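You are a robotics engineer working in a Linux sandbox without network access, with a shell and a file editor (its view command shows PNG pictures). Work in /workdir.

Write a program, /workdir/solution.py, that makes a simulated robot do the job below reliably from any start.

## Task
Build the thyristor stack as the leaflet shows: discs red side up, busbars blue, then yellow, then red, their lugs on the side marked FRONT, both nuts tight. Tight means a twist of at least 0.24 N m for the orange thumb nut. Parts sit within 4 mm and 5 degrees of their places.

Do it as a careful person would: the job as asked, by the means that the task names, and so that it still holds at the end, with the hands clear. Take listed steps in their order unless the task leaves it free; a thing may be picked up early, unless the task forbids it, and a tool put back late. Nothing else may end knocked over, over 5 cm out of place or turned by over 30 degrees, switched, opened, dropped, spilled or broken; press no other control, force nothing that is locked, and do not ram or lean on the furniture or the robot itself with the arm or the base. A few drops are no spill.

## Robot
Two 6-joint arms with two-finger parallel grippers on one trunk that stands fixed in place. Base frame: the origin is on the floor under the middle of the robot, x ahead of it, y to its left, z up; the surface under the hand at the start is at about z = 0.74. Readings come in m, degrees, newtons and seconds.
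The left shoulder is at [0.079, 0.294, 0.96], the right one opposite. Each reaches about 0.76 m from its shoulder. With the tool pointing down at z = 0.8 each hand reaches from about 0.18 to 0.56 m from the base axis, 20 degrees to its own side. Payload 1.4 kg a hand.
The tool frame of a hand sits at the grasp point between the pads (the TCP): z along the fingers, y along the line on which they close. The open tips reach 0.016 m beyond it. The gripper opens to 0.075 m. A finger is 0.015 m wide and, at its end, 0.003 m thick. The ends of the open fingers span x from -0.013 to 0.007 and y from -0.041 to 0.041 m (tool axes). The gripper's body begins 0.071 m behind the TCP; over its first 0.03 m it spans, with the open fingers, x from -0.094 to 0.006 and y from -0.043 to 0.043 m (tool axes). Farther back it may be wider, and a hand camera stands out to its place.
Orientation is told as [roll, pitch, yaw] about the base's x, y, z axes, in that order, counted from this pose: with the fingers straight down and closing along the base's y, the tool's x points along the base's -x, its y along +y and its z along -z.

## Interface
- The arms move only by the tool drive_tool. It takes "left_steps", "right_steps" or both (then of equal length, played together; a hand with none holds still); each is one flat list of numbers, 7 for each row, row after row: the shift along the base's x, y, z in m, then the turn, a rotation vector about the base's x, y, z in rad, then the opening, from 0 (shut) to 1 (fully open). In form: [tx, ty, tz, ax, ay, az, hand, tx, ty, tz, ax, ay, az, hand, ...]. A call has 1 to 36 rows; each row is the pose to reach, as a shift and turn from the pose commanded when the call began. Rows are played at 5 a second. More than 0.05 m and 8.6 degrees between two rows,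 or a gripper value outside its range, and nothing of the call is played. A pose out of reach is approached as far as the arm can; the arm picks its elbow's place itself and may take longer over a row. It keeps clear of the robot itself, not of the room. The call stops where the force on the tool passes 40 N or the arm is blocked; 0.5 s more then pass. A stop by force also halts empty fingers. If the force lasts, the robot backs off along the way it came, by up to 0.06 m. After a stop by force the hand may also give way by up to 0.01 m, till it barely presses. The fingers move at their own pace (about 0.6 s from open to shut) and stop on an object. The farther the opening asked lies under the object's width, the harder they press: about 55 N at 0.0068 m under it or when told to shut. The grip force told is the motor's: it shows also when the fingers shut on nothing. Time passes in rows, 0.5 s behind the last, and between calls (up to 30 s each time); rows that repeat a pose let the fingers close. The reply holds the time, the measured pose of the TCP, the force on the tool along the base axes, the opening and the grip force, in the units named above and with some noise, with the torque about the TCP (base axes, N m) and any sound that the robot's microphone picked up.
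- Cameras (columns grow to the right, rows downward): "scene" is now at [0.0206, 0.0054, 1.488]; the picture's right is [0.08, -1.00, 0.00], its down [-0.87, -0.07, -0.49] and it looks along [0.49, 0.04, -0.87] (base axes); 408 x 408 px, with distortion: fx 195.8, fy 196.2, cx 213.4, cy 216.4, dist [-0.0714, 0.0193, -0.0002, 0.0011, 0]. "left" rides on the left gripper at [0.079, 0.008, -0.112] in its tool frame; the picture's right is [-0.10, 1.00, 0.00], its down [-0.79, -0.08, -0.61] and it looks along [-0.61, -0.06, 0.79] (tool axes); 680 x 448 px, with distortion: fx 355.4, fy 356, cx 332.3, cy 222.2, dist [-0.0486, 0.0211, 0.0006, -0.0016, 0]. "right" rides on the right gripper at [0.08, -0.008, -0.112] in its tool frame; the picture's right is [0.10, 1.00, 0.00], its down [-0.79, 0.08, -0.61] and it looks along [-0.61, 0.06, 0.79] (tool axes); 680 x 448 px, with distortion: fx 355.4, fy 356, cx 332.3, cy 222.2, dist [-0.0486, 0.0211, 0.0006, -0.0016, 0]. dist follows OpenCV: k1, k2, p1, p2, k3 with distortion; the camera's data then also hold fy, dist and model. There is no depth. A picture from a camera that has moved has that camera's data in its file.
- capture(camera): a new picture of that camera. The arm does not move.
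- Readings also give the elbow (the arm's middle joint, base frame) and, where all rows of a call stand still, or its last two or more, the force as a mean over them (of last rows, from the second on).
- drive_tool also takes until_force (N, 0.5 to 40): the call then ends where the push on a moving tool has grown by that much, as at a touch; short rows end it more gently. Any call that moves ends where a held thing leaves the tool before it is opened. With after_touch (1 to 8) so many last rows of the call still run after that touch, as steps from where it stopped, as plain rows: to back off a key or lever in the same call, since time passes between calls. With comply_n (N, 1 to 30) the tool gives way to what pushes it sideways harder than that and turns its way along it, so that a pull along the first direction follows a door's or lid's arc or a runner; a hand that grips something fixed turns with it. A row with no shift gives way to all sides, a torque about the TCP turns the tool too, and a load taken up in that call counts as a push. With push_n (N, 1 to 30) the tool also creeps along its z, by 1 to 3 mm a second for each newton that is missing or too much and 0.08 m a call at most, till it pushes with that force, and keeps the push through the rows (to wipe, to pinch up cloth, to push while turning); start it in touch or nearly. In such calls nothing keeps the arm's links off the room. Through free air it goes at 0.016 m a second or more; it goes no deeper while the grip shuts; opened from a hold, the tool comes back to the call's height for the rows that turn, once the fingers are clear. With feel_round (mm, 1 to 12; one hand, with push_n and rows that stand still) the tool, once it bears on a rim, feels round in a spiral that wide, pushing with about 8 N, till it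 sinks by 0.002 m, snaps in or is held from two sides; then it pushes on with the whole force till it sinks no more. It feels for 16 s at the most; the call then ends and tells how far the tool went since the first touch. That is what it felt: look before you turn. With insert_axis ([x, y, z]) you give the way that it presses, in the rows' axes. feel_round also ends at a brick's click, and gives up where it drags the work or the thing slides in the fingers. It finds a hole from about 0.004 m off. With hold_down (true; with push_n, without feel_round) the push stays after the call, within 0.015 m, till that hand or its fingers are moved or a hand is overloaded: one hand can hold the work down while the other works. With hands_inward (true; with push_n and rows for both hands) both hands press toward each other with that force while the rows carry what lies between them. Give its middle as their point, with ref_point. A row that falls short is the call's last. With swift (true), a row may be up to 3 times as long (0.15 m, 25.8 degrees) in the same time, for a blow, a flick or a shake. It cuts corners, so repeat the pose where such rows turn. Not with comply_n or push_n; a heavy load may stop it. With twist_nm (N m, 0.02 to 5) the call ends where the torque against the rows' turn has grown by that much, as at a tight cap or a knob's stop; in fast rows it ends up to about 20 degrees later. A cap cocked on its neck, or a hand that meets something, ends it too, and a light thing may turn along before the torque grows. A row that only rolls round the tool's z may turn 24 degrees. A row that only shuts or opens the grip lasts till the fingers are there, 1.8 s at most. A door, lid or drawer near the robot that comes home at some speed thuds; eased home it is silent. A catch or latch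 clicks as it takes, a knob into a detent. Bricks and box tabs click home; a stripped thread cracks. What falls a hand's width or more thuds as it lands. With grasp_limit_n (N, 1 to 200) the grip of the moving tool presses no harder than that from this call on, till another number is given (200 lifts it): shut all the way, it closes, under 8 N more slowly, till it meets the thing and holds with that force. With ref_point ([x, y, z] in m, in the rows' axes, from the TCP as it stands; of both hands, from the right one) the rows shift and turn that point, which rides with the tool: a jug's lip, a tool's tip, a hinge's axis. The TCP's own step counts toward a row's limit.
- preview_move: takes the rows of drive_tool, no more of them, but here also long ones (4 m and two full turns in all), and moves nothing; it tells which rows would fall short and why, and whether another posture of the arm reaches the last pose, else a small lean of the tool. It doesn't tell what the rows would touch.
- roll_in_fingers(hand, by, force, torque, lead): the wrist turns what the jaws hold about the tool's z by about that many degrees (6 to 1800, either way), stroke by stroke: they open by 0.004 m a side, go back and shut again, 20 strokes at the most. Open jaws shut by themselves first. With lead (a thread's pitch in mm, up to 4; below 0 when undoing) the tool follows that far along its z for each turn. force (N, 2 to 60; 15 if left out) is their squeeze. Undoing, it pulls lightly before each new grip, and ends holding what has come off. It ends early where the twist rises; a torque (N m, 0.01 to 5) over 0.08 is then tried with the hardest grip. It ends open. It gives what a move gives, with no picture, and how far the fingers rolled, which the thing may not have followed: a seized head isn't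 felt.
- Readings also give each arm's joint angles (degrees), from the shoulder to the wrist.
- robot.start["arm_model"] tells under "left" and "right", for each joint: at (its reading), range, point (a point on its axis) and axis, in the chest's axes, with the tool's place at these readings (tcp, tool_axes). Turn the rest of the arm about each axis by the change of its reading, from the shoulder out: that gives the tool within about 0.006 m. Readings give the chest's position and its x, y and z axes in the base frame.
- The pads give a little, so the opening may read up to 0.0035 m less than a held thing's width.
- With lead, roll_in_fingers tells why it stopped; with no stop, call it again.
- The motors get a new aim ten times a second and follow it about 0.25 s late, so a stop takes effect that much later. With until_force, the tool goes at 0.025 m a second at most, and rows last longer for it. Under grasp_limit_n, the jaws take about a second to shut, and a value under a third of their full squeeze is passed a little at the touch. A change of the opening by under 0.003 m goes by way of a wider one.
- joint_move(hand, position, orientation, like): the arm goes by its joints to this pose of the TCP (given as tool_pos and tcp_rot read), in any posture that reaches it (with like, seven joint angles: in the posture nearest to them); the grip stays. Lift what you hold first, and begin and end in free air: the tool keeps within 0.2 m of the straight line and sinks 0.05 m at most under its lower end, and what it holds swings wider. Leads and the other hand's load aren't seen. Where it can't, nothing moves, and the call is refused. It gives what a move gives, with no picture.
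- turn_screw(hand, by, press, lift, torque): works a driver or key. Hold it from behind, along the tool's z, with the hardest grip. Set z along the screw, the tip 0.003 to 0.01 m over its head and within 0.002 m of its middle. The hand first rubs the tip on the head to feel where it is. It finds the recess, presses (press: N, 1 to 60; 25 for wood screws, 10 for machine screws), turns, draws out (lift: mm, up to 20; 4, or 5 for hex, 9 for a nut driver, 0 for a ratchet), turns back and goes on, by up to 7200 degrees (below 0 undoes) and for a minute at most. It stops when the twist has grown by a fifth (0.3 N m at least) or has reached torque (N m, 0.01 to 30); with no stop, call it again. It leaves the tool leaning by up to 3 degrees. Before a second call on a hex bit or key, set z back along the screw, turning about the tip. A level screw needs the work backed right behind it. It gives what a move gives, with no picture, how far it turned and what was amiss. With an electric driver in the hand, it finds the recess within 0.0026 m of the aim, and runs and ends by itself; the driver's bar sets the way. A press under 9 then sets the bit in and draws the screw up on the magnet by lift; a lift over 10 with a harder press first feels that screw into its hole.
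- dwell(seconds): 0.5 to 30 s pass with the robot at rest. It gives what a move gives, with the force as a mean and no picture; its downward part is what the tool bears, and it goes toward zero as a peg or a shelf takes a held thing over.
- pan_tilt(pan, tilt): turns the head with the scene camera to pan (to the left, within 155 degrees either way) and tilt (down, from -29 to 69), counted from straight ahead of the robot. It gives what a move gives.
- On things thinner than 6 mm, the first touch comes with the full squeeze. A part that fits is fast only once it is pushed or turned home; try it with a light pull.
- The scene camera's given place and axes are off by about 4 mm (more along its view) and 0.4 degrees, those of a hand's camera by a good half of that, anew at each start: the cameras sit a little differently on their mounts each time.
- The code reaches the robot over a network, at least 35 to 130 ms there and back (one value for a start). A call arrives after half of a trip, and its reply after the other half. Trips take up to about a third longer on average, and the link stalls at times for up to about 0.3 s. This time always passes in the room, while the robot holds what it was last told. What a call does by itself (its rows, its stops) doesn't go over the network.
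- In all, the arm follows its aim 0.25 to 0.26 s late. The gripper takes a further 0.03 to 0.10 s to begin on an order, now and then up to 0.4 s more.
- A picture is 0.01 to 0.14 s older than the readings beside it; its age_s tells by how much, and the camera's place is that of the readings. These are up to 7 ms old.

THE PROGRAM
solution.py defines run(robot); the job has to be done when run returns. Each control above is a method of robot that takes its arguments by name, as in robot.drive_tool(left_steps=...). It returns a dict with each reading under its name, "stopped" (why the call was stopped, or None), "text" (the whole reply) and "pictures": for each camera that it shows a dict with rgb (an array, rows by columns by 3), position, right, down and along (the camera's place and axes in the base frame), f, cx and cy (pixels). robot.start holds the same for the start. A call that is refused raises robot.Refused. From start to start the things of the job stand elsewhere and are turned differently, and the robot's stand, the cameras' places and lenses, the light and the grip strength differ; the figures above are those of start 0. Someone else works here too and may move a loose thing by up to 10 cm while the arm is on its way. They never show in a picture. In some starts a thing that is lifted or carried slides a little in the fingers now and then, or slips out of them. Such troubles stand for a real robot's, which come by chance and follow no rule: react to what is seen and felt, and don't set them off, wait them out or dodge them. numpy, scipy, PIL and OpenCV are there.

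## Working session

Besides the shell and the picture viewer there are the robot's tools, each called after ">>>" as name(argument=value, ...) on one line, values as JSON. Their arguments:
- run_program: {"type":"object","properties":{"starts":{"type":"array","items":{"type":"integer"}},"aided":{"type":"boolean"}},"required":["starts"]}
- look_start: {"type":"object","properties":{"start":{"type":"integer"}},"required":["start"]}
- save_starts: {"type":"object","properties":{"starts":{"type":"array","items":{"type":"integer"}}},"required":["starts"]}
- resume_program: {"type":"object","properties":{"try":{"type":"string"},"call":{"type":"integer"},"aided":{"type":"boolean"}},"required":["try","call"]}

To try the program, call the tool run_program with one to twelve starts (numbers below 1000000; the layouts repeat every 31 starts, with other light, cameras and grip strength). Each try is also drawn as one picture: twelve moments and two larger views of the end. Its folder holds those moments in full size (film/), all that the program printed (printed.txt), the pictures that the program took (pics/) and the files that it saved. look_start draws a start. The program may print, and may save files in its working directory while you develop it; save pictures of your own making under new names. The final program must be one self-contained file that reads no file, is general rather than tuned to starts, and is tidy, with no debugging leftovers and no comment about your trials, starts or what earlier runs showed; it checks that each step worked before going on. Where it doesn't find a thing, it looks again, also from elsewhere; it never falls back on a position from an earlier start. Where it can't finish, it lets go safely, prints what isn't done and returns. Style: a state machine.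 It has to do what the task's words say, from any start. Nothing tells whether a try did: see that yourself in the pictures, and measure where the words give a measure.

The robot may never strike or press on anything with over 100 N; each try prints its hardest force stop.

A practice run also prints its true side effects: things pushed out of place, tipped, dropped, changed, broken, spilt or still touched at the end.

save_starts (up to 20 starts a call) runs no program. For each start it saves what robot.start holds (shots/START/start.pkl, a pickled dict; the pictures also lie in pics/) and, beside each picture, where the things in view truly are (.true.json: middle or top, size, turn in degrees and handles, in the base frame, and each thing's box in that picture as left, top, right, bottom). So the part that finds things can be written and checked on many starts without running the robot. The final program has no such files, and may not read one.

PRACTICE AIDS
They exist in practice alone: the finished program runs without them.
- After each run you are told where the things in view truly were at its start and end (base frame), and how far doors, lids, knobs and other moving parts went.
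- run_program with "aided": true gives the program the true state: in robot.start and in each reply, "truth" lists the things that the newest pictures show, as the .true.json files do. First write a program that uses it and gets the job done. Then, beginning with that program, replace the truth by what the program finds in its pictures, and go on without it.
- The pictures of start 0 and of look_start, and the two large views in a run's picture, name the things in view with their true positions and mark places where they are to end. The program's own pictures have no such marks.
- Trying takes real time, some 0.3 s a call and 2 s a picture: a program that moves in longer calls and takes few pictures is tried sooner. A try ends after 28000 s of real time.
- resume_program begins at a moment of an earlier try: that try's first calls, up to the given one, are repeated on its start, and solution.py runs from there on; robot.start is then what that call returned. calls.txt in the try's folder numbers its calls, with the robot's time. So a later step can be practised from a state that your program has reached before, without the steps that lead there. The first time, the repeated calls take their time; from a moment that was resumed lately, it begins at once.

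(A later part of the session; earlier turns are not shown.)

View /workdir/m.png

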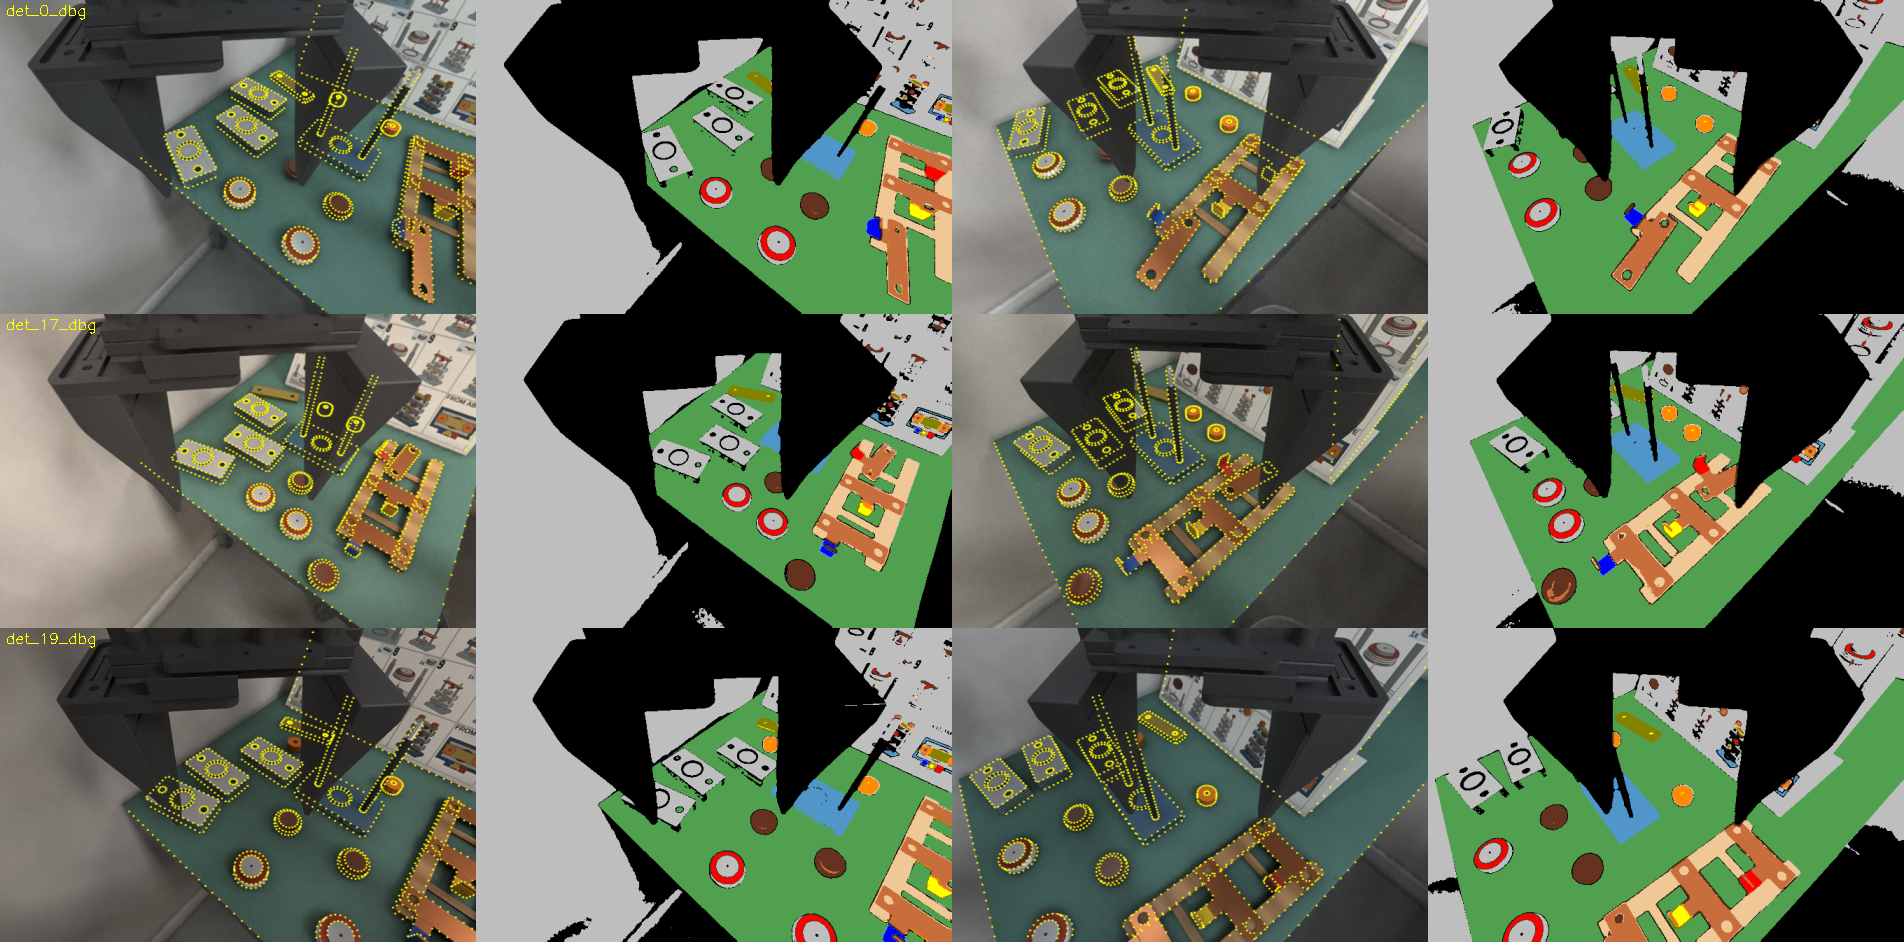

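```bash
cd /workdir; ls; ls src dev runs | head -100; wc -l src/*.py
```

```text
dev
m.png
pics
runs
shots
solution.py
src
start0
survey.py
survey2.py
t2.txt
dev:
base.py
build.py
cams.pkl
cams2.pkl
col.pkl
col.py
col2.py
collect.py
crop.py
dbg.py
det.py
dims.pkl
e1.py
e2.py
ed.py
err.pkl
fing.py
hooks.py
kin.py
lab.py
lib.py
mock.py
mont.py
off.py
see0.py
src_v1
t1.py
t10.py
t11.py
t12.py
t13.py
t2.py
t3.py
t4.py
t5.py
t6.py
t7.py
t8.py
t9.py
x_haul.py
x_nut.py
x_prev.py

runs:
002_start1
004_start0
005_start0
006_start0
007_start0
007_start21
007_start7
008_start0
008_start21
008_start22
009_start0
010_start0
011_start0
012_start0
012_start22
013_start22
014_start0
015_start0
016_start0
016_start22

src:
a_geometry.py
b_shapes.py
c_belief.py
d_vision.py
e_room.py
f_arm.py
g_eyes.py
h_planner.py
m_job.py
z_run.py
   167 src/a_geometry.py
   322 src/b_shapes.py
   167 src/c_belief.py
   218 src/d_vision.py
   119 src/e_room.py
   136 src/f_arm.py
   169 src/g_eyes.py
   307 src/h_planner.py
   551 src/m_job.py
     8 src/z_run.py
  2164 total
```

```bash
cd /workdir; cat src/a_*.py src/b_*.py src/c_*.py
```

```text
from collections import namedtuple
from contextlib import suppress
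from functools import cached_property

import cv2
import numpy as np
from scipy import ndimage
from scipy.sparse.csgraph import dijkstra
from scipy.spatial import ConvexHull
from scipy.spatial.transform import Rotation

MM, DEG = 1e-3, np.pi / 180
EX, EY, EZ = np.eye(3)
TABLE = 0.74


class Trouble(Exception):
    """A step did not work out."""


# ---------------------------------------------------------------- rigid motions

def shift(x=0.0, y=0.0, z=0.0):
    x, y, z = np.broadcast_arrays(x, y, z)
    T = np.tile(np.eye(4), x.shape + (1, 1))
    T[..., :3, 3] = np.stack([x, y, z], -1)
    return T


def turn(axis, angle):
    """Turn about the x (0), y (1) or z (2) axis."""
    i, j = (axis + 1) % 3, (axis + 2) % 3
    T = np.tile(np.eye(4), np.shape(angle) + (1, 1))
    T[..., i, i] = T[..., j, j] = np.cos(angle)
    T[..., j, i] = np.sin(angle)
    T[..., i, j] = -np.sin(angle)
    return T


def inv(T):
    out = T.copy()
    out[..., :3, :3] = T[..., :3, :3].swapaxes(-1, -2)
    out[..., :3, 3:] = -out[..., :3, :3] @ T[..., :3, 3:]
    return out


def carry(T, points):
    return points @ T[..., :3, :3].swapaxes(-1, -2) + T[..., None, :3, 3]


def nudge(x):
    """The motion of a shift and a rotation vector."""
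    x = np.asarray(x, float)
    T = shift(x[..., 0], x[..., 1], x[..., 2])
    T[..., :3, :3] = Rotation.from_rotvec(x[..., 3:]).as_matrix()
    return T


def step_between(A, B):
    """Shift and rotation vector from A to B, in the axes that both are given in."""
    spin = Rotation.from_matrix(B[..., :3, :3] @ A[..., :3, :3].swapaxes(-1, -2))
    return np.concatenate([B[..., :3, 3] - A[..., :3, 3], spin.as_rotvec()], -1)


def stepped(A, step):
    T = nudge(step)
    T[..., :3, :3] = T[..., :3, :3] @ A[..., :3, :3]
    T[..., :3, 3] += A[..., :3, 3]
    return T


def between(A, B, count):
    return stepped(A, np.linspace(0, 1, count + 1)[1:, None] * step_between(A, B))


def adjoint(T):
    R, p = T[:3, :3], T[:3, 3]
    return np.block([[R, np.cross(p, R.T).T], [np.zeros((3, 3)), R]])


def norm(v):
    return np.linalg.norm(v, axis=-1)


def yaw_of(T):
    return np.arctan2(T[..., 1, 0], T[..., 0, 0])


def wrap(angle, period=2 * np.pi):
    return (angle + period / 2) % period - period / 2


def grid(*axes):
    """All combinations of the given values, as one flat array for each axis."""
    return [a.ravel() for a in np.meshgrid(*axes, indexing='ij')]


def spread(xy, z, tilt, yaw):
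    """Standard deviations of a pose, from mm and degrees."""
    return np.array([xy * MM, xy * MM, z * MM, tilt * DEG, tilt * DEG, yaw * DEG])


DOWN = turn(1, np.pi)


def tool_axes(heading, lean, roll=0.0):
    """The tool pointing down, leant forward along its heading, rolled about its fingers."""
    return turn(2, heading) @ turn(1, -np.asarray(lean)) @ turn(2, roll) @ DOWN


# ---------------------------------------------------------------- convex solids

FACES = 14


def solid(corners):
    """Half-spaces (normal, offset) of the hull of some points, padded to one length."""
    planes = np.unique(ConvexHull(corners).equations.round(7), axis=0) * [1, 1, 1, -1]
    return planes[np.arange(FACES) % len(planes)]


def box_corners(low, high):
    return np.stack(grid(*zip(low, high)), 1).astype(float)


def moved_solids(T, solids):
    normals = solids[..., :3] @ T[:3, :3].T
    return np.concatenate([normals, solids[..., 3:] + normals @ T[:3, 3:]], -1)


def hidden(eye, points, solids):
    """Which points lie behind one of the solids."""
    if not len(solids) or not len(points):
        return np.zeros(len(points), bool)
    rays = points - eye
    slope = (rays @ solids[..., :3].reshape(-1, 3).T).reshape(len(rays), -1, FACES)
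    t = (solids[..., 3] - solids[..., :3] @ eye - 0.3 * MM) / (slope + 1e-12)
    enter = np.where(slope < 0, t, 0).max(2)
    leave = np.where(slope < 0, 9, t).min(2)
    return (enter < np.minimum(leave, 1 - MM / norm(rays)[:, None])).any(1)


def box_distance(points, low, high):
    out = np.maximum(low - points, points - high)
    return norm(np.maximum(out, 0)) + np.minimum(out.max(-1), 0)


class Field:
    """Distance to a union of convex hulls, looked up in a grid."""

    def __init__(self, hulls, cell, pad=0.036):
        corners = np.vstack(hulls)
        self.cell, self.low = cell, corners.min(0) - pad
        self.size = np.ceil((corners.max(0) + pad - self.low) / cell).astype(int) + 1
        x, y, z = np.ix_(*[self.low[k] + cell * np.arange(self.size[k]) for k in range(3)])
        free = np.ones(self.size, bool)
        for hull in hulls:
            free &= np.any([a * x + b * y + c * z > d + cell / 2
                            for a, b, c, d in ConvexHull(hull).equations * [1, 1, 1, -1]], 0)
        distance = ndimage.distance_transform_edt(free) - ndimage.distance_transform_edt(~free)
        self.values = (distance * cell).astype(np.float32)

    def __call__(self, points):
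        index = np.clip(((points - self.low) / self.cell + 0.5).astype(np.int32), 0, self.size - 1)
        return self.values[index[..., 0], index[..., 1], index[..., 2]]


# ---------------------------------------------------------------- the parts, drawn in mm

ROD_X, ROD_TOP = 42 * MM, 188 * MM
HOLES = np.array([[-ROD_X, 0, 0], [ROD_X, 0, 0]])
CLUMP = 15 * MM
PAD = np.array([[1, 0, 13]]) * MM
TIP = np.array([[-5, 0, 16], [6, 0, 16]]) * MM
LEANS = (0, 10, 20, 28, 35, 40, 44, 48, 52, 56)

# Two shades of each colour against the mat: the logarithms of red to green, of blue to green and of the brightness.
COLOURS = {'mat': [(0.0, 0.0, 0.1), (0.07, 0.0, -0.6)], 'black': [(0.3, 0.08, -0.2), (0.28, 0.11, -1.3)],
           'grey': [(0.3, 0.07, 0.3), (0.33, 0.04, 0.9)], 'slate': [(0.0, 0.26, 0.0), (0.03, 0.27, -0.8)],
           'blue': [(-0.1, 0.62, -0.3), (-0.4, 0.72, -0.8)], 'yellow': [(0.52, -1.0, 0.0), (0.52, -1.7, -0.6)],
           'red': [(1.0, -0.1, -0.3), (1.55, -0.1, -0.7)], 'orange': [(0.76, -0.6, 0.15), (0.88, -1.05, -0.2)],
           'copper': [(0.72, -0.33, 0.5), (0.83, -0.42, -0.2)], 'brown': [(0.55, -0.05, -0.2), (0.7, -0.17, -0.6)],
           'brass': [(0.38, -0.45, 0.15), (0.35, -0.6, -0.4)], 'wood': [(0.52, -0.26, 0.45), (0.57, -0.31, 0.0)]}
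MAT, BLACK = 0, 1


def around(count):
    a = (np.arange(count) + 0.5) * 2 * np.pi / count
    return np.c_[np.cos(a), np.sin(a), 0 * a]


def spaced(low, high, gap):
    return np.linspace(low, high, int(np.ceil((high - low) / gap)) + 1)


class Shape:
    """Edges and coloured spots to see a thing by; hulls and skin points to keep clear of it."""

    def __init__(self, name, height, symmetry, weight):
        self.name, self.height, self.symmetry, self.weight = name, height * MM, symmetry, weight
        self.edges, self.drums, self.spots, self.hulls, self.skin, self.grips = [], [], [], [], [], []
        self.slabs, self.rests = [], [(np.eye(4), spread(50, 0.2, 0.15, 40))]

    def edge(self, point, along, first, second, dark, outline_only):
        self.edges.append(np.r_[np.multiply(point, MM), along, first, second, dark, outline_only])

    def line(self, a, b, face, out, count):
        for point in np.linspace(a, b, count + 2)[1:-1]:
            self.edge(point, np.subtract(b, a) / norm(np.subtract(b, a)), face, out, 0 * EZ, False)

    def circle(self, x, z, radius, up, out, count, outline_only=False, dark=0):
        for e in around(count):
            self.edge([x, 0, z] + radius * e, np.cross(EZ, e), up * EZ, out * e, dark * e, outline_only)

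    def box(self, low, high, counts=(0, 0, 0), outline_only=False):
        ends, axes = np.array([low, high], float), np.eye(3)
        self.hulls.append(box_corners(low, high) * MM)
        points = np.stack(grid(*[spaced(a, b, 5) for a, b in zip(low, high)]), 1)
        self.skin.append(points[(points[:, None] == ends).any((1, 2))] * MM)
        for k, count in enumerate(counts):
            i, j = (k + 1) % 3, (k + 2) % 3
            for a, b, t in zip(*grid([0, 1], [0, 1], (np.arange(count) + 0.5) / max(count, 1))):
                point = np.zeros(3)
                point[[i, j, k]] = ends[a, i], ends[b, j], low[k] + t * (high[k] - low[k])
                self.edge(point, axes[k], axes[i] * (2 * a - 1), axes[j] * (2 * b - 1), 0 * EZ, outline_only)

    def drum(self, x, radius, low, high, sides=0, dark=0):
        rims = [[x, 0, z] + radius * around(12) for z in (low, high)]
        self.hulls.append(np.vstack(rims) * MM)
        self.skin += [([x, 0, z] + radius * around(int(radius * 1.3) + 2)) * MM for z in spaced(low, high, 5)]
        self.skin += [([x, 0, high] + r * around(int(r) + 1)) * MM for r in spaced(0, radius, 6)]
        for t in (np.arange(sides) + 0.5) / max(sides, 1):
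            self.drums.append([x * MM, 0, (low + t * (high - low)) * MM, radius * MM, dark])

    def ring(self, z):
        for radius, out in ((19.4, 1), (17.0, -1)):
            self.circle(0, z + 3, radius, 1, out, 18, True, -out)
            self.circle(0, z, radius, -1, out, 18, True, -out)
        self.skin.append((18.5 * around(24) + [0, 0, z + 3]) * MM)

    def holes(self, low, high, radius, dark):
        for x in (-42, 42):
            self.circle(x, high, radius, 1, -1, 10, not dark, -dark)
            self.circle(x, low, radius, -1, -1, 10, not dark, -dark)

    def paint(self, colour, points, normal=EZ):
        points = np.stack(grid(*points), 1) if isinstance(points, tuple) else points
        self.spots.append(np.c_[points * MM, np.broadcast_to(normal, points.shape),
                                np.full(len(points), list(COLOURS).index(colour))])

    def grip(self, width, x, y, low, heading, leans, cost=0.0):
        """Ways to pinch the thing on the upright line through (x, y), with the fingertips down to a height."""
        for lean in leans:
            T = tool_axes(heading * DEG, lean * DEG)
            T[:3, 3] = np.array([x, y, 0]) * MM - carry(T, PAD)[0]
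            T[2, 3] = low * MM - carry(T, TIP)[:, 2].min() + T[2, 3]
            self.grips.append((T, width * MM, cost + abs(lean) / 40))

    def finish(self):
        count = int(round(2 * np.pi / (self.symmetry or 10 * DEG)))
        self.twins = turn(2, np.arange(count) * 2 * np.pi / count)
        self.edges, self.drums = np.array(self.edges), np.array(self.drums).reshape(-1, 5)
        self.spots, self.corners = np.vstack(self.spots), np.vstack(self.hulls)
        self.solids = np.array([solid(hull) for hull in self.hulls])
        self.middle = (self.corners.min(0) + self.corners.max(0)) / 2
        self.radius = norm(self.corners - self.middle).max()
        return self

    @cached_property
    def field(self):
        return Field(self.hulls, 1.5 * MM)

    @cached_property
    def clumps(self):
        skin = np.vstack(self.skin)
        cells = np.unique(np.floor((skin - self.middle) / CLUMP + 0.5), axis=0, return_inverse=True)[1].ravel()
        clumps = [skin[cells == k] for k in range(cells.max() + 1)]
        return np.array([clump[np.linspace(0, len(clump) - 1, 16).round().astype(int)] for clump in clumps])

    def outline(self, eye):
        """Edge points that face an eye: their places, their directions and their darker sides."""
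        E = self.edges
        view = eye - E[:, :3]
        view /= norm(view)[:, None]
        a, b = (view * E[:, 6:9]).sum(1), (view * E[:, 9:12]).sum(1)
        sharp = np.where(E[:, 12:15].any(1), a > 0.15, (a > 0) | (b > 0))
        found = [E[np.where(E[:, 15] > 0, (a > 0) ^ (b > 0), sharp)][:, [0, 1, 2, 3, 4, 5, 12, 13, 14]]]
        centre, radius, dark = self.drums[:, :3], self.drums[:, 3:4], self.drums[:, 4:]
        toward = (eye - centre) * [1, 1, 0]
        cosine = np.minimum(radius / norm(toward)[:, None], 0.99)
        toward /= norm(toward)[:, None]
        for side in (1, -1):
            out = toward * cosine + side * np.cross(EZ, toward) * np.sqrt(1 - cosine ** 2)
            found.append(np.c_[centre + radius * out, 0 * out + EZ, out * dark])
        return np.vstack(found)


def mat_shape(half, viewers):
    """The mat on the bench. A side that none of the viewers stands before may have a wall."""
    s = Shape('mat', 0, 2 * np.pi, 0.0)
    s.hulls.append(box_corners(np.r_[-half, -0.04], np.r_[half, -0.01]))
    s.paint('mat', ([0], [0], [0]))
    for k, angle in enumerate(np.arange(4) * np.pi / 2):
        side, out, along = turn(2, angle), half[k % 2], half[1 - k % 2]
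        if (viewers @ side[:3, 0]).max() > out:
            s.line(*carry(side, np.array([[out, -along, 0], [out, along, 0]])) / MM, EZ, side[:3, 0], 40)
        else:
            s.slabs.append((side, np.array([out, -1.5, -1]), np.array([2, 1.5, 2])))
    return s.finish()


def leaflet_shape():
    s = Shape('leaflet', 265, 2 * np.pi, 0.0)
    face = shift(y=-96.5 * MM) @ turn(0, -20 * DEG)

    def on_face(across, up):
        return carry(face, np.stack(grid(across, [0], up), 1) * MM) / MM

    s.hulls.append(np.vstack([on_face([-210, 210], [0, 282]), [[-210, 96.5, 0], [210, 96.5, 0]]]) * MM)
    s.slabs.append((face, np.array([-0.21, 0, 0]), np.array([0.21, 0.1, 0.285])))
    s.line(*on_face([-210, 210], [0]), -face[:3, 1], -EZ, 30)
    for x in (-210, 210):
        s.line(*on_face([x], [0, 282]), -face[:3, 1], np.sign(x) * EX, 16)
    s.paint('grey', np.vstack([on_face(spaced(-200, 200, 20), [8, 60]), on_face([-202, 202], spaced(20, 120, 20))]))
    s.paint('mat', np.vstack([np.stack(grid(spaced(-200, 200, 20), [-106], [0]), 1),
                              np.stack(grid([-222, 222], spaced(-100, -60, 10), [0]), 1)]))
    return s.finish()


def foot_shape():
    s = Shape('foot', 15.5, np.pi, 12.0)
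    s.box((-65, -37.5, 0), (65, 37.5, 15.5), (12, 7, 1))
    s.ring(15.5)
    for x in (-42, 42):
        s.drum(x, 5.1, 15.5, 162, sides=20, dark=-1)
        s.drum(x, 3.8, 165, 187, sides=4)
        s.circle(x, 15.5, 5.1, -1, 1, 10, True, -1)
    s.paint('slate', (spaced(-59, 59, 17), [-31, -22, 22, 31], [15.5]))
    return s.finish()


def rest_shape():
    s = Shape('busbar rest', 10, np.pi, 1.0)
    for x in (-44, 44):
        s.box((x - 10, -125, 0), (x + 10, 125, 10), (2, 24, 0))
        s.paint('wood', ([x - 5, x + 5], spaced(-121, 121, 16), [10]))
        s.paint('mat', ([x - 5, x + 5], [-145, -137, 137, 145], [0]))
    for y in (-45, 45):
        s.box((-34, y - 6, 0), (34, y + 6, 4))
        s.paint('wood', (spaced(-24, 24, 12), [y], [4]))
    return s.finish()


def block_shape():
    s = Shape('cooling block', 22, np.pi, 2.5)
    s.box((-55, -28, 0), (55, 28, 22), (12, 7, 0))
    s.ring(22)
    s.holes(0, 22, 6.5, 1)
    s.paint('grey', (spaced(-50, 50, 20), [-23, 23], [22]))
    s.paint('grey', ([-50, -28, 0, 28, 50], [-10, 10], [22]))
    s.paint('grey', (spaced(-50, 50, 20), [-23, -11, 11, 23], [0]), -EZ)
    for x in (-48, -42, -34, -24, -12, 0, 15, 30):
        s.grip(56, x, 0, 4, 0, (-20, -10) + LEANS, abs(x) / 15)
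    return s.finish()


def insulator_shape():
    s = Shape('insulator', 18, 0, 0.4)
    s.drum(0, 20.9, 4.3, 13.5, sides=3)
    s.drum(0, 15.5, 0, 18)
    for up, body, boss in ((1, 13.5, 18), (-1, 4.3, 0)):
        s.circle(0, body, 20.8, up, 1, 24, up < 0)
        s.circle(0, boss, 15.5, up, 1, 20, up < 0)
        s.paint('brown', np.vstack([18 * around(10) + body * EZ, 8 * around(5) + boss * EZ]), up * EZ)
    s.paint('brown', 21 * around(10) + 9 * EZ, around(10))
    s.grip(42, 0, 0, 2.5, 0, (-20, -12) + LEANS[:-1])
    s.grip(42, 0, 0, 6, 0, (56, 61, 63))
    return s.finish()


def disc_shape():
    s = Shape('disc', 20, 0, 1.2)
    s.drum(0, 23.5, 6, 16, sides=3)
    s.drum(0, 25, 4, 6)
    s.drum(0, 15.5, 0, 20)
    s.circle(0, 16, 23.4, 1, 1, 24)
    s.circle(0, 4, 25, -1, 1, 24, True)
    s.paint('red', 20.5 * around(14) + 16 * EZ)
    for up, boss in ((1, 20), (-1, 0)):
        s.circle(0, boss, 15.5, up, 1, 20, up < 0)
        s.paint('grey', 9 * around(7) + boss * EZ, up * EZ)
    s.paint('grey', 20.5 * around(14) + 4 * EZ, -EZ)
    s.paint('grey', 23.5 * around(10) + 11 * EZ, around(10))
    s.grip(50, 0, 0, 2.5, 0, (-20, -12) + LEANS + (60, 63, 66, 69))
    return s.finish()


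def busbar_shape(colour, x):
    s = Shape(colour + ' busbar', 3, 2 * np.pi, 1.0)
    s.rests = [(shift(z=7 * MM), spread(50, 5, 7, 40))]
    s.box((-53.7, -14.4, 0), (53.7, 14.4, 3), (12, 4, 0), True)
    s.box((x - 9, -50, 0), (x + 9, -14.4, 3), (0, 4, 0), True)
    s.box((x - 9, -50, 0), (x + 9, -46.5, 24), (4, 0, 4), True)
    s.holes(0, 3, 7.1, 0)
    for z, up in ((3, EZ), (0, -EZ)):
        s.paint(colour, ([x - 5, x + 5], [-42, -36], [z]), up)
        s.paint('copper', (spaced(-49, 49, 14), [-10, 10], [z]), up)
        s.paint('copper', ([x], [-20, -26], [z]), up)
    for y, out in ((-50, -EY), (-46.5, EY)):
        s.paint(colour, ([x - 5, x + 5], [y], [6, 15]), out)
    for heading in (90, -90):
        s.grip(18, x, -48, 3, heading, LEANS)
    for heading in (0, 180):
        s.grip(3.5, x, -48.2, 7, heading, LEANS[:7], 1)
    return s.finish()


def bar_shape():
    s = Shape('clamp bar', 10, np.pi, 2.5)
    s.box((-58, -15, 0), (58, 15, 10), (12, 4, 1))
    s.holes(0, 10, 4.5, 1)
    for z, up in ((10, EZ), (0, -EZ)):
        s.paint('brass', (spaced(-53, 53, 12), [-10, 10], [z]), up)
    for side in (-1, 1):
        s.paint('brass', (spaced(-50, 50, 25), [15 * side], [5]), side * EY)
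    for x in (-50, -35, -20, 0, 20):
        s.grip(30, x, 0, 1.5, 0, (-20, -10) + LEANS, abs(x) / 15)
    return s.finish()


def nut_shape():
    s = Shape('thumb nut', 20, 0, 0.2)
    s.drum(0, 15.7, 6, 20, sides=4)
    s.drum(0, 8, 0, 6)
    s.circle(0, 20, 15.6, 1, 1, 24, True)
    s.circle(0, 6, 15.6, -1, 1, 24, True)
    s.circle(0, 20, 4.1, 1, -1, 8, False, -1)
    for z, up in ((20, EZ), (6, -EZ)):
        s.paint('orange', 12 * around(10) + z * EZ, up)
    s.paint('orange', 15 * around(10) + 13 * EZ, around(10))
    s.grip(31, 0, 0, 5, 0, LEANS)
    s.grip(31, 0, 0, 7, 0, (56, 60, 64))
    return s.finish()


# ---------------------------------------------------------------- the gripper, drawn in mm

FULL_OPENING = 0.075
FINGER_OUTLINE = np.array([[9.0, 16.6, -41.1], [7.2, 7.0, -13.5], [6.3, 2.7, 15.4], [5.0, 0.4, 15.9],
                           [-6.1, -0.1, 14.1], [-31.6, 0.6, -17.1]]) * MM
CAMERA_MIDDLE = np.array([0.087, 0, -0.122])


def slices(*rows):
    """A piece of a finger from its cuts: (z, far x, near x, thickness)."""
    return np.vstack([box_corners((far, 0, z), (near, thick, z)) for z, far, near, thick in rows]) * MM


class Gripper:
    FINGER = [slices((16, -5, 6, 3), (-12, -30, 7, 7)), slices((-12, -30, 7, 7), (-38, -60, 8, 17)),
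              slices((-38, -60, 8, 17), (-51, -95, 8, 19), (-58, -95, 8, 21), (-72, -95, 8, 25))]

    def __init__(self, side):
        camera = shift(*CAMERA_MIDDLE + 0.008 * side * EY) @ turn(2, 5.8 * side * DEG) @ turn(1, -38 * DEG)
        self.body = [box_corners((-94, -44, -101), (6, 44, -70)) * MM,
                     np.vstack([[-44, 0, z] + 33 * around(12) for z in (-101, -190)]) * MM,
                     carry(camera, box_corners((-13.5,) * 3, (13.5,) * 3) * MM),
                     carry(camera, box_corners((-5,) * 3, (5,) * 3) * MM)]
        self.body[3] = np.vstack([self.body[3], box_corners((-20, -5, -133), (-20, 5, -117)) * MM])
        self.finger_field, self.body_field = Field(self.FINGER, MM), Field(self.body, 2 * MM)
        self.finger_solids = np.array([solid(hull) for hull in self.FINGER])
        self.body_solids = np.array([solid(hull) for hull in self.body])

    def distance(self, points, opening, tips):
        """Distance of points from the gripper, with a discount on what lies at the fingertips."""
        folded = np.stack([points[..., 0], abs(points[..., 1]) - opening / 2, points[..., 2]], -1)
        discount = tips * np.clip(points[..., 2] / TIP[0, 2], 0, 1)
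        return np.minimum(self.finger_field(folded) + discount, self.body_field(points))

    def corners(self, opening):
        finger = np.unique(np.vstack(self.FINGER), axis=0) + opening / 2 * EY
        return np.vstack([finger, finger * [1, -1, 1]]), np.vstack(self.body[:3])

    def solids(self, opening, own_eye):
        finger = moved_solids(shift(y=opening / 2), self.finger_solids)
        out = np.concatenate([finger, finger * [1, -1, 1, 1], self.body_solids[:2 if own_eye else 4]])
        return out + [0, 0, 0, (1.5 if own_eye else 4) * MM]


# ---------------------------------------------------------------- what the robot believes

class Belief:
    """One Kalman filter over the errors of the arms, the cameras and all things."""

    def __init__(self):
        self.frames, self.cov = [], np.zeros((0, 0))

    def add(self, frame, sigma):
        frame.slot = slice(len(self.cov), len(self.cov) + len(sigma))
        self.frames.append(frame)
        self.cov = np.pad(self.cov, (0, len(sigma)))
        self.loosen(frame, sigma)

    def loosen(self, frame, sigma):
        self.cov[frame.slot, frame.slot] += np.diag(sigma ** 2) if sigma.ndim == 1 else sigma @ sigma.T

    def put(self, frame, T, sigma, parent=None):
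        """Forget where a frame was: it is now at T in its parent."""
        frame.T, frame.parent = T, parent
        self.cov[frame.slot] = self.cov[:, frame.slot] = 0
        self.loosen(frame, sigma)

    def link(self, frame, other=None):
        """How the errors move a frame against another, in the frame's own axes."""
        J = frame.jacobian(len(self.cov))
        if other is not None:
            J = J - other.jacobian(len(self.cov))
        return adjoint(inv(frame.world())) @ J

    def doubt(self, frame, other=None):
        H = self.link(frame, other)
        return H @ self.cov @ H.T

    def learn(self, frame, other, weight, pull, floor):
        """Take in a sighting, given as the normal equations of the frame's relative pose."""
        soften = np.linalg.inv(np.eye(6) + weight * floor ** 2)
        weight, pull = soften @ weight, soften @ pull
        H = self.link(frame, other)
        cross = self.cov @ H.T
        gain = cross @ np.linalg.inv(np.eye(6) + weight @ H @ cross)
        self.cov -= gain @ weight @ cross.T
        self.cov = (self.cov + self.cov.T) / 2
        change = gain @ pull
        for each in self.frames:
            each.correct(change[each.slot])


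class Frame:
    """An uncertain pose in a parent frame, or in the room."""

    def __init__(self, belief, T, sigma, parent=None):
        self.T, self.parent = T, parent
        belief.add(self, sigma)

    def world(self):
        return self.T if self.parent is None else self.parent.world() @ self.T

    def jacobian(self, size):
        J = np.zeros((6, size)) if self.parent is None else self.parent.jacobian(size)
        J[:, self.slot] = adjoint(self.world())
        return J

    def correct(self, change):
        self.T = self.T @ nudge(change)


SHOULDER_OUT, UPPER_ARM, FOREARM, WRIST_LINK = 0.02, 0.264, 0.2522, 0.074
FOREARM_RISE = 13.76 * DEG
WRIST_TO_TCP = shift(0.1663, 0, -0.0441) @ turn(1, np.pi / 2)
JOINT_AXES = [2, 1, 1, 1, 2, 0]
JOINT_LOW = np.array([-140, -88, 0, -88, -88, -118]) * DEG
JOINT_HIGH = np.array([140, 118, 161, 88, 88, 118]) * DEG


def chain(q):
    """Frames of the six joints and the tool for yaw, shoulder, bend, pitch, side and roll."""
    links = [shift(), shift(SHOULDER_OUT), shift(z=UPPER_ARM) @ turn(1, -np.pi / 2),
             shift(FOREARM) @ turn(1, FOREARM_RISE), shift(WRIST_LINK), shift()]
    frames = [np.eye(4)]
    for k, link in enumerate(links):
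        frames.append(frames[-1] @ link @ turn(JOINT_AXES[k], q[..., k]))
    return np.stack(frames[1:] + [frames[-1] @ WRIST_TO_TCP], -3)


def unchain(T):
    """Joint angles for a tool pose, elbow up. Out of reach, the bend is zero."""
    W = T @ inv(WRIST_TO_TCP)
    yaw = np.arctan2(W[..., 1, 3], W[..., 0, 3])
    M = turn(2, -yaw) @ W
    pitch = wrap(np.arctan2(-M[..., 2, 0], M[..., 0, 0]) - np.pi / 2) + np.pi / 2
    out = M[..., 0, 3] - SHOULDER_OUT - WRIST_LINK * np.cos(pitch)
    up = M[..., 2, 3] + WRIST_LINK * np.sin(pitch)
    cosine = (out ** 2 + up ** 2 - UPPER_ARM ** 2 - FOREARM ** 2) / (2 * UPPER_ARM * FOREARM)
    bend = np.arccos(np.clip(cosine, -1, 1))
    rise = np.arctan2(up, out) + np.arctan2(FOREARM * np.sin(bend), UPPER_ARM + FOREARM * np.cos(bend))
    return np.stack([yaw, np.pi / 2 - rise, bend, pitch + rise - bend - FOREARM_RISE,
                     np.arcsin(np.clip(M[..., 1, 0], -1, 1)), np.arctan2(-M[..., 1, 2], M[..., 1, 1])], -1)


def joint_lines(frames):
    axes = np.stack([frames[..., k, :3, axis] for k, axis in enumerate(JOINT_AXES)], -2)
    return frames[..., :6, :3, 3], axes


def weight_torque(frames, point, first=6):
    """Torque of one newton of weight at a point on each joint before it."""
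    places, axes = joint_lines(frames)
    return -np.cross(axes, point[..., None, :] - places)[..., 2] * (np.arange(6) < first)


class Hand:
    """Where a tool truly is: the joints have offsets, give under load and have some play."""

    OFFSET = np.array([1.5, 2, 2, 3, 3, 3]) * DEG
    GIVE = np.array([0, 0.06, 0.1, 0.5, 0.5, 0.5]) * DEG
    PLAY = np.array([0.06, 0.05, 0.06, 0.12, 0.12, 0.15]) * DEG

    def __init__(self, belief, place):
        self.belief, self.place = belief, place
        self.base = Frame(belief, place, spread(2, 2, 0.3, 0.3))
        self.error, self.q, self.load = np.zeros(18), np.zeros(6), 0.0
        belief.add(self, np.r_[self.OFFSET, self.GIVE, self.PLAY])

    def torque(self, q):
        F = chain(q)
        return (weight_torque(F, F[..., 2, :3, 3], 2) * 13 + weight_torque(F, F[..., 3, :3, 3], 3) * 10
                + weight_torque(F, carry(F[..., 6, :, :], np.array([[-0.044, 0, -0.11]]))[..., 0, :]) * 9
                + weight_torque(F, F[..., 6, :3, 3]) * self.load)

    def offset(self, q):
        return self.error[:6] + self.error[6:12] * self.torque(q) + self.error[12:]

    def frames(self, q):
        return self.base.T @ chain(q + self.offset(q))

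    def world(self):
        return self.frames(self.q)[6]

    def joints(self, T, margin=3 * DEG, bend=14 * DEG):
        """Joint readings that bring the tool to T, and whether the arm can take them."""
        true = unchain(inv(self.base.T) @ T)
        q = true - self.offset(true - self.offset(true))
        ok = ((q > JOINT_LOW + margin) & (q < JOINT_HIGH - margin)).all(-1)
        return q, ok & (np.minimum(q[..., 2], true[..., 2]) > bend)

    def read(self, T):
        q = unchain(inv(self.place) @ T)
        keep = np.exp(-abs(q - self.q) / (3 * DEG) - 0.02)
        self.q = q
        self.error[12:] *= keep
        cov, play = self.belief.cov, slice(self.slot.stop - 6, self.slot.stop)
        cov[play] *= keep[:, None]
        cov[:, play] *= keep
        cov[play, play] += np.diag((1 - keep ** 2) * self.PLAY ** 2)

    def jacobian(self, size):
        J = self.base.jacobian(size)
        places, axes = joint_lines(self.frames(self.q))
        screws = np.vstack([np.cross(places, axes).T, axes.T])
        J[:, self.slot] = np.hstack([screws, screws * self.torque(self.q), screws])
        return J

    def correct(self, change):
        self.error += change
```

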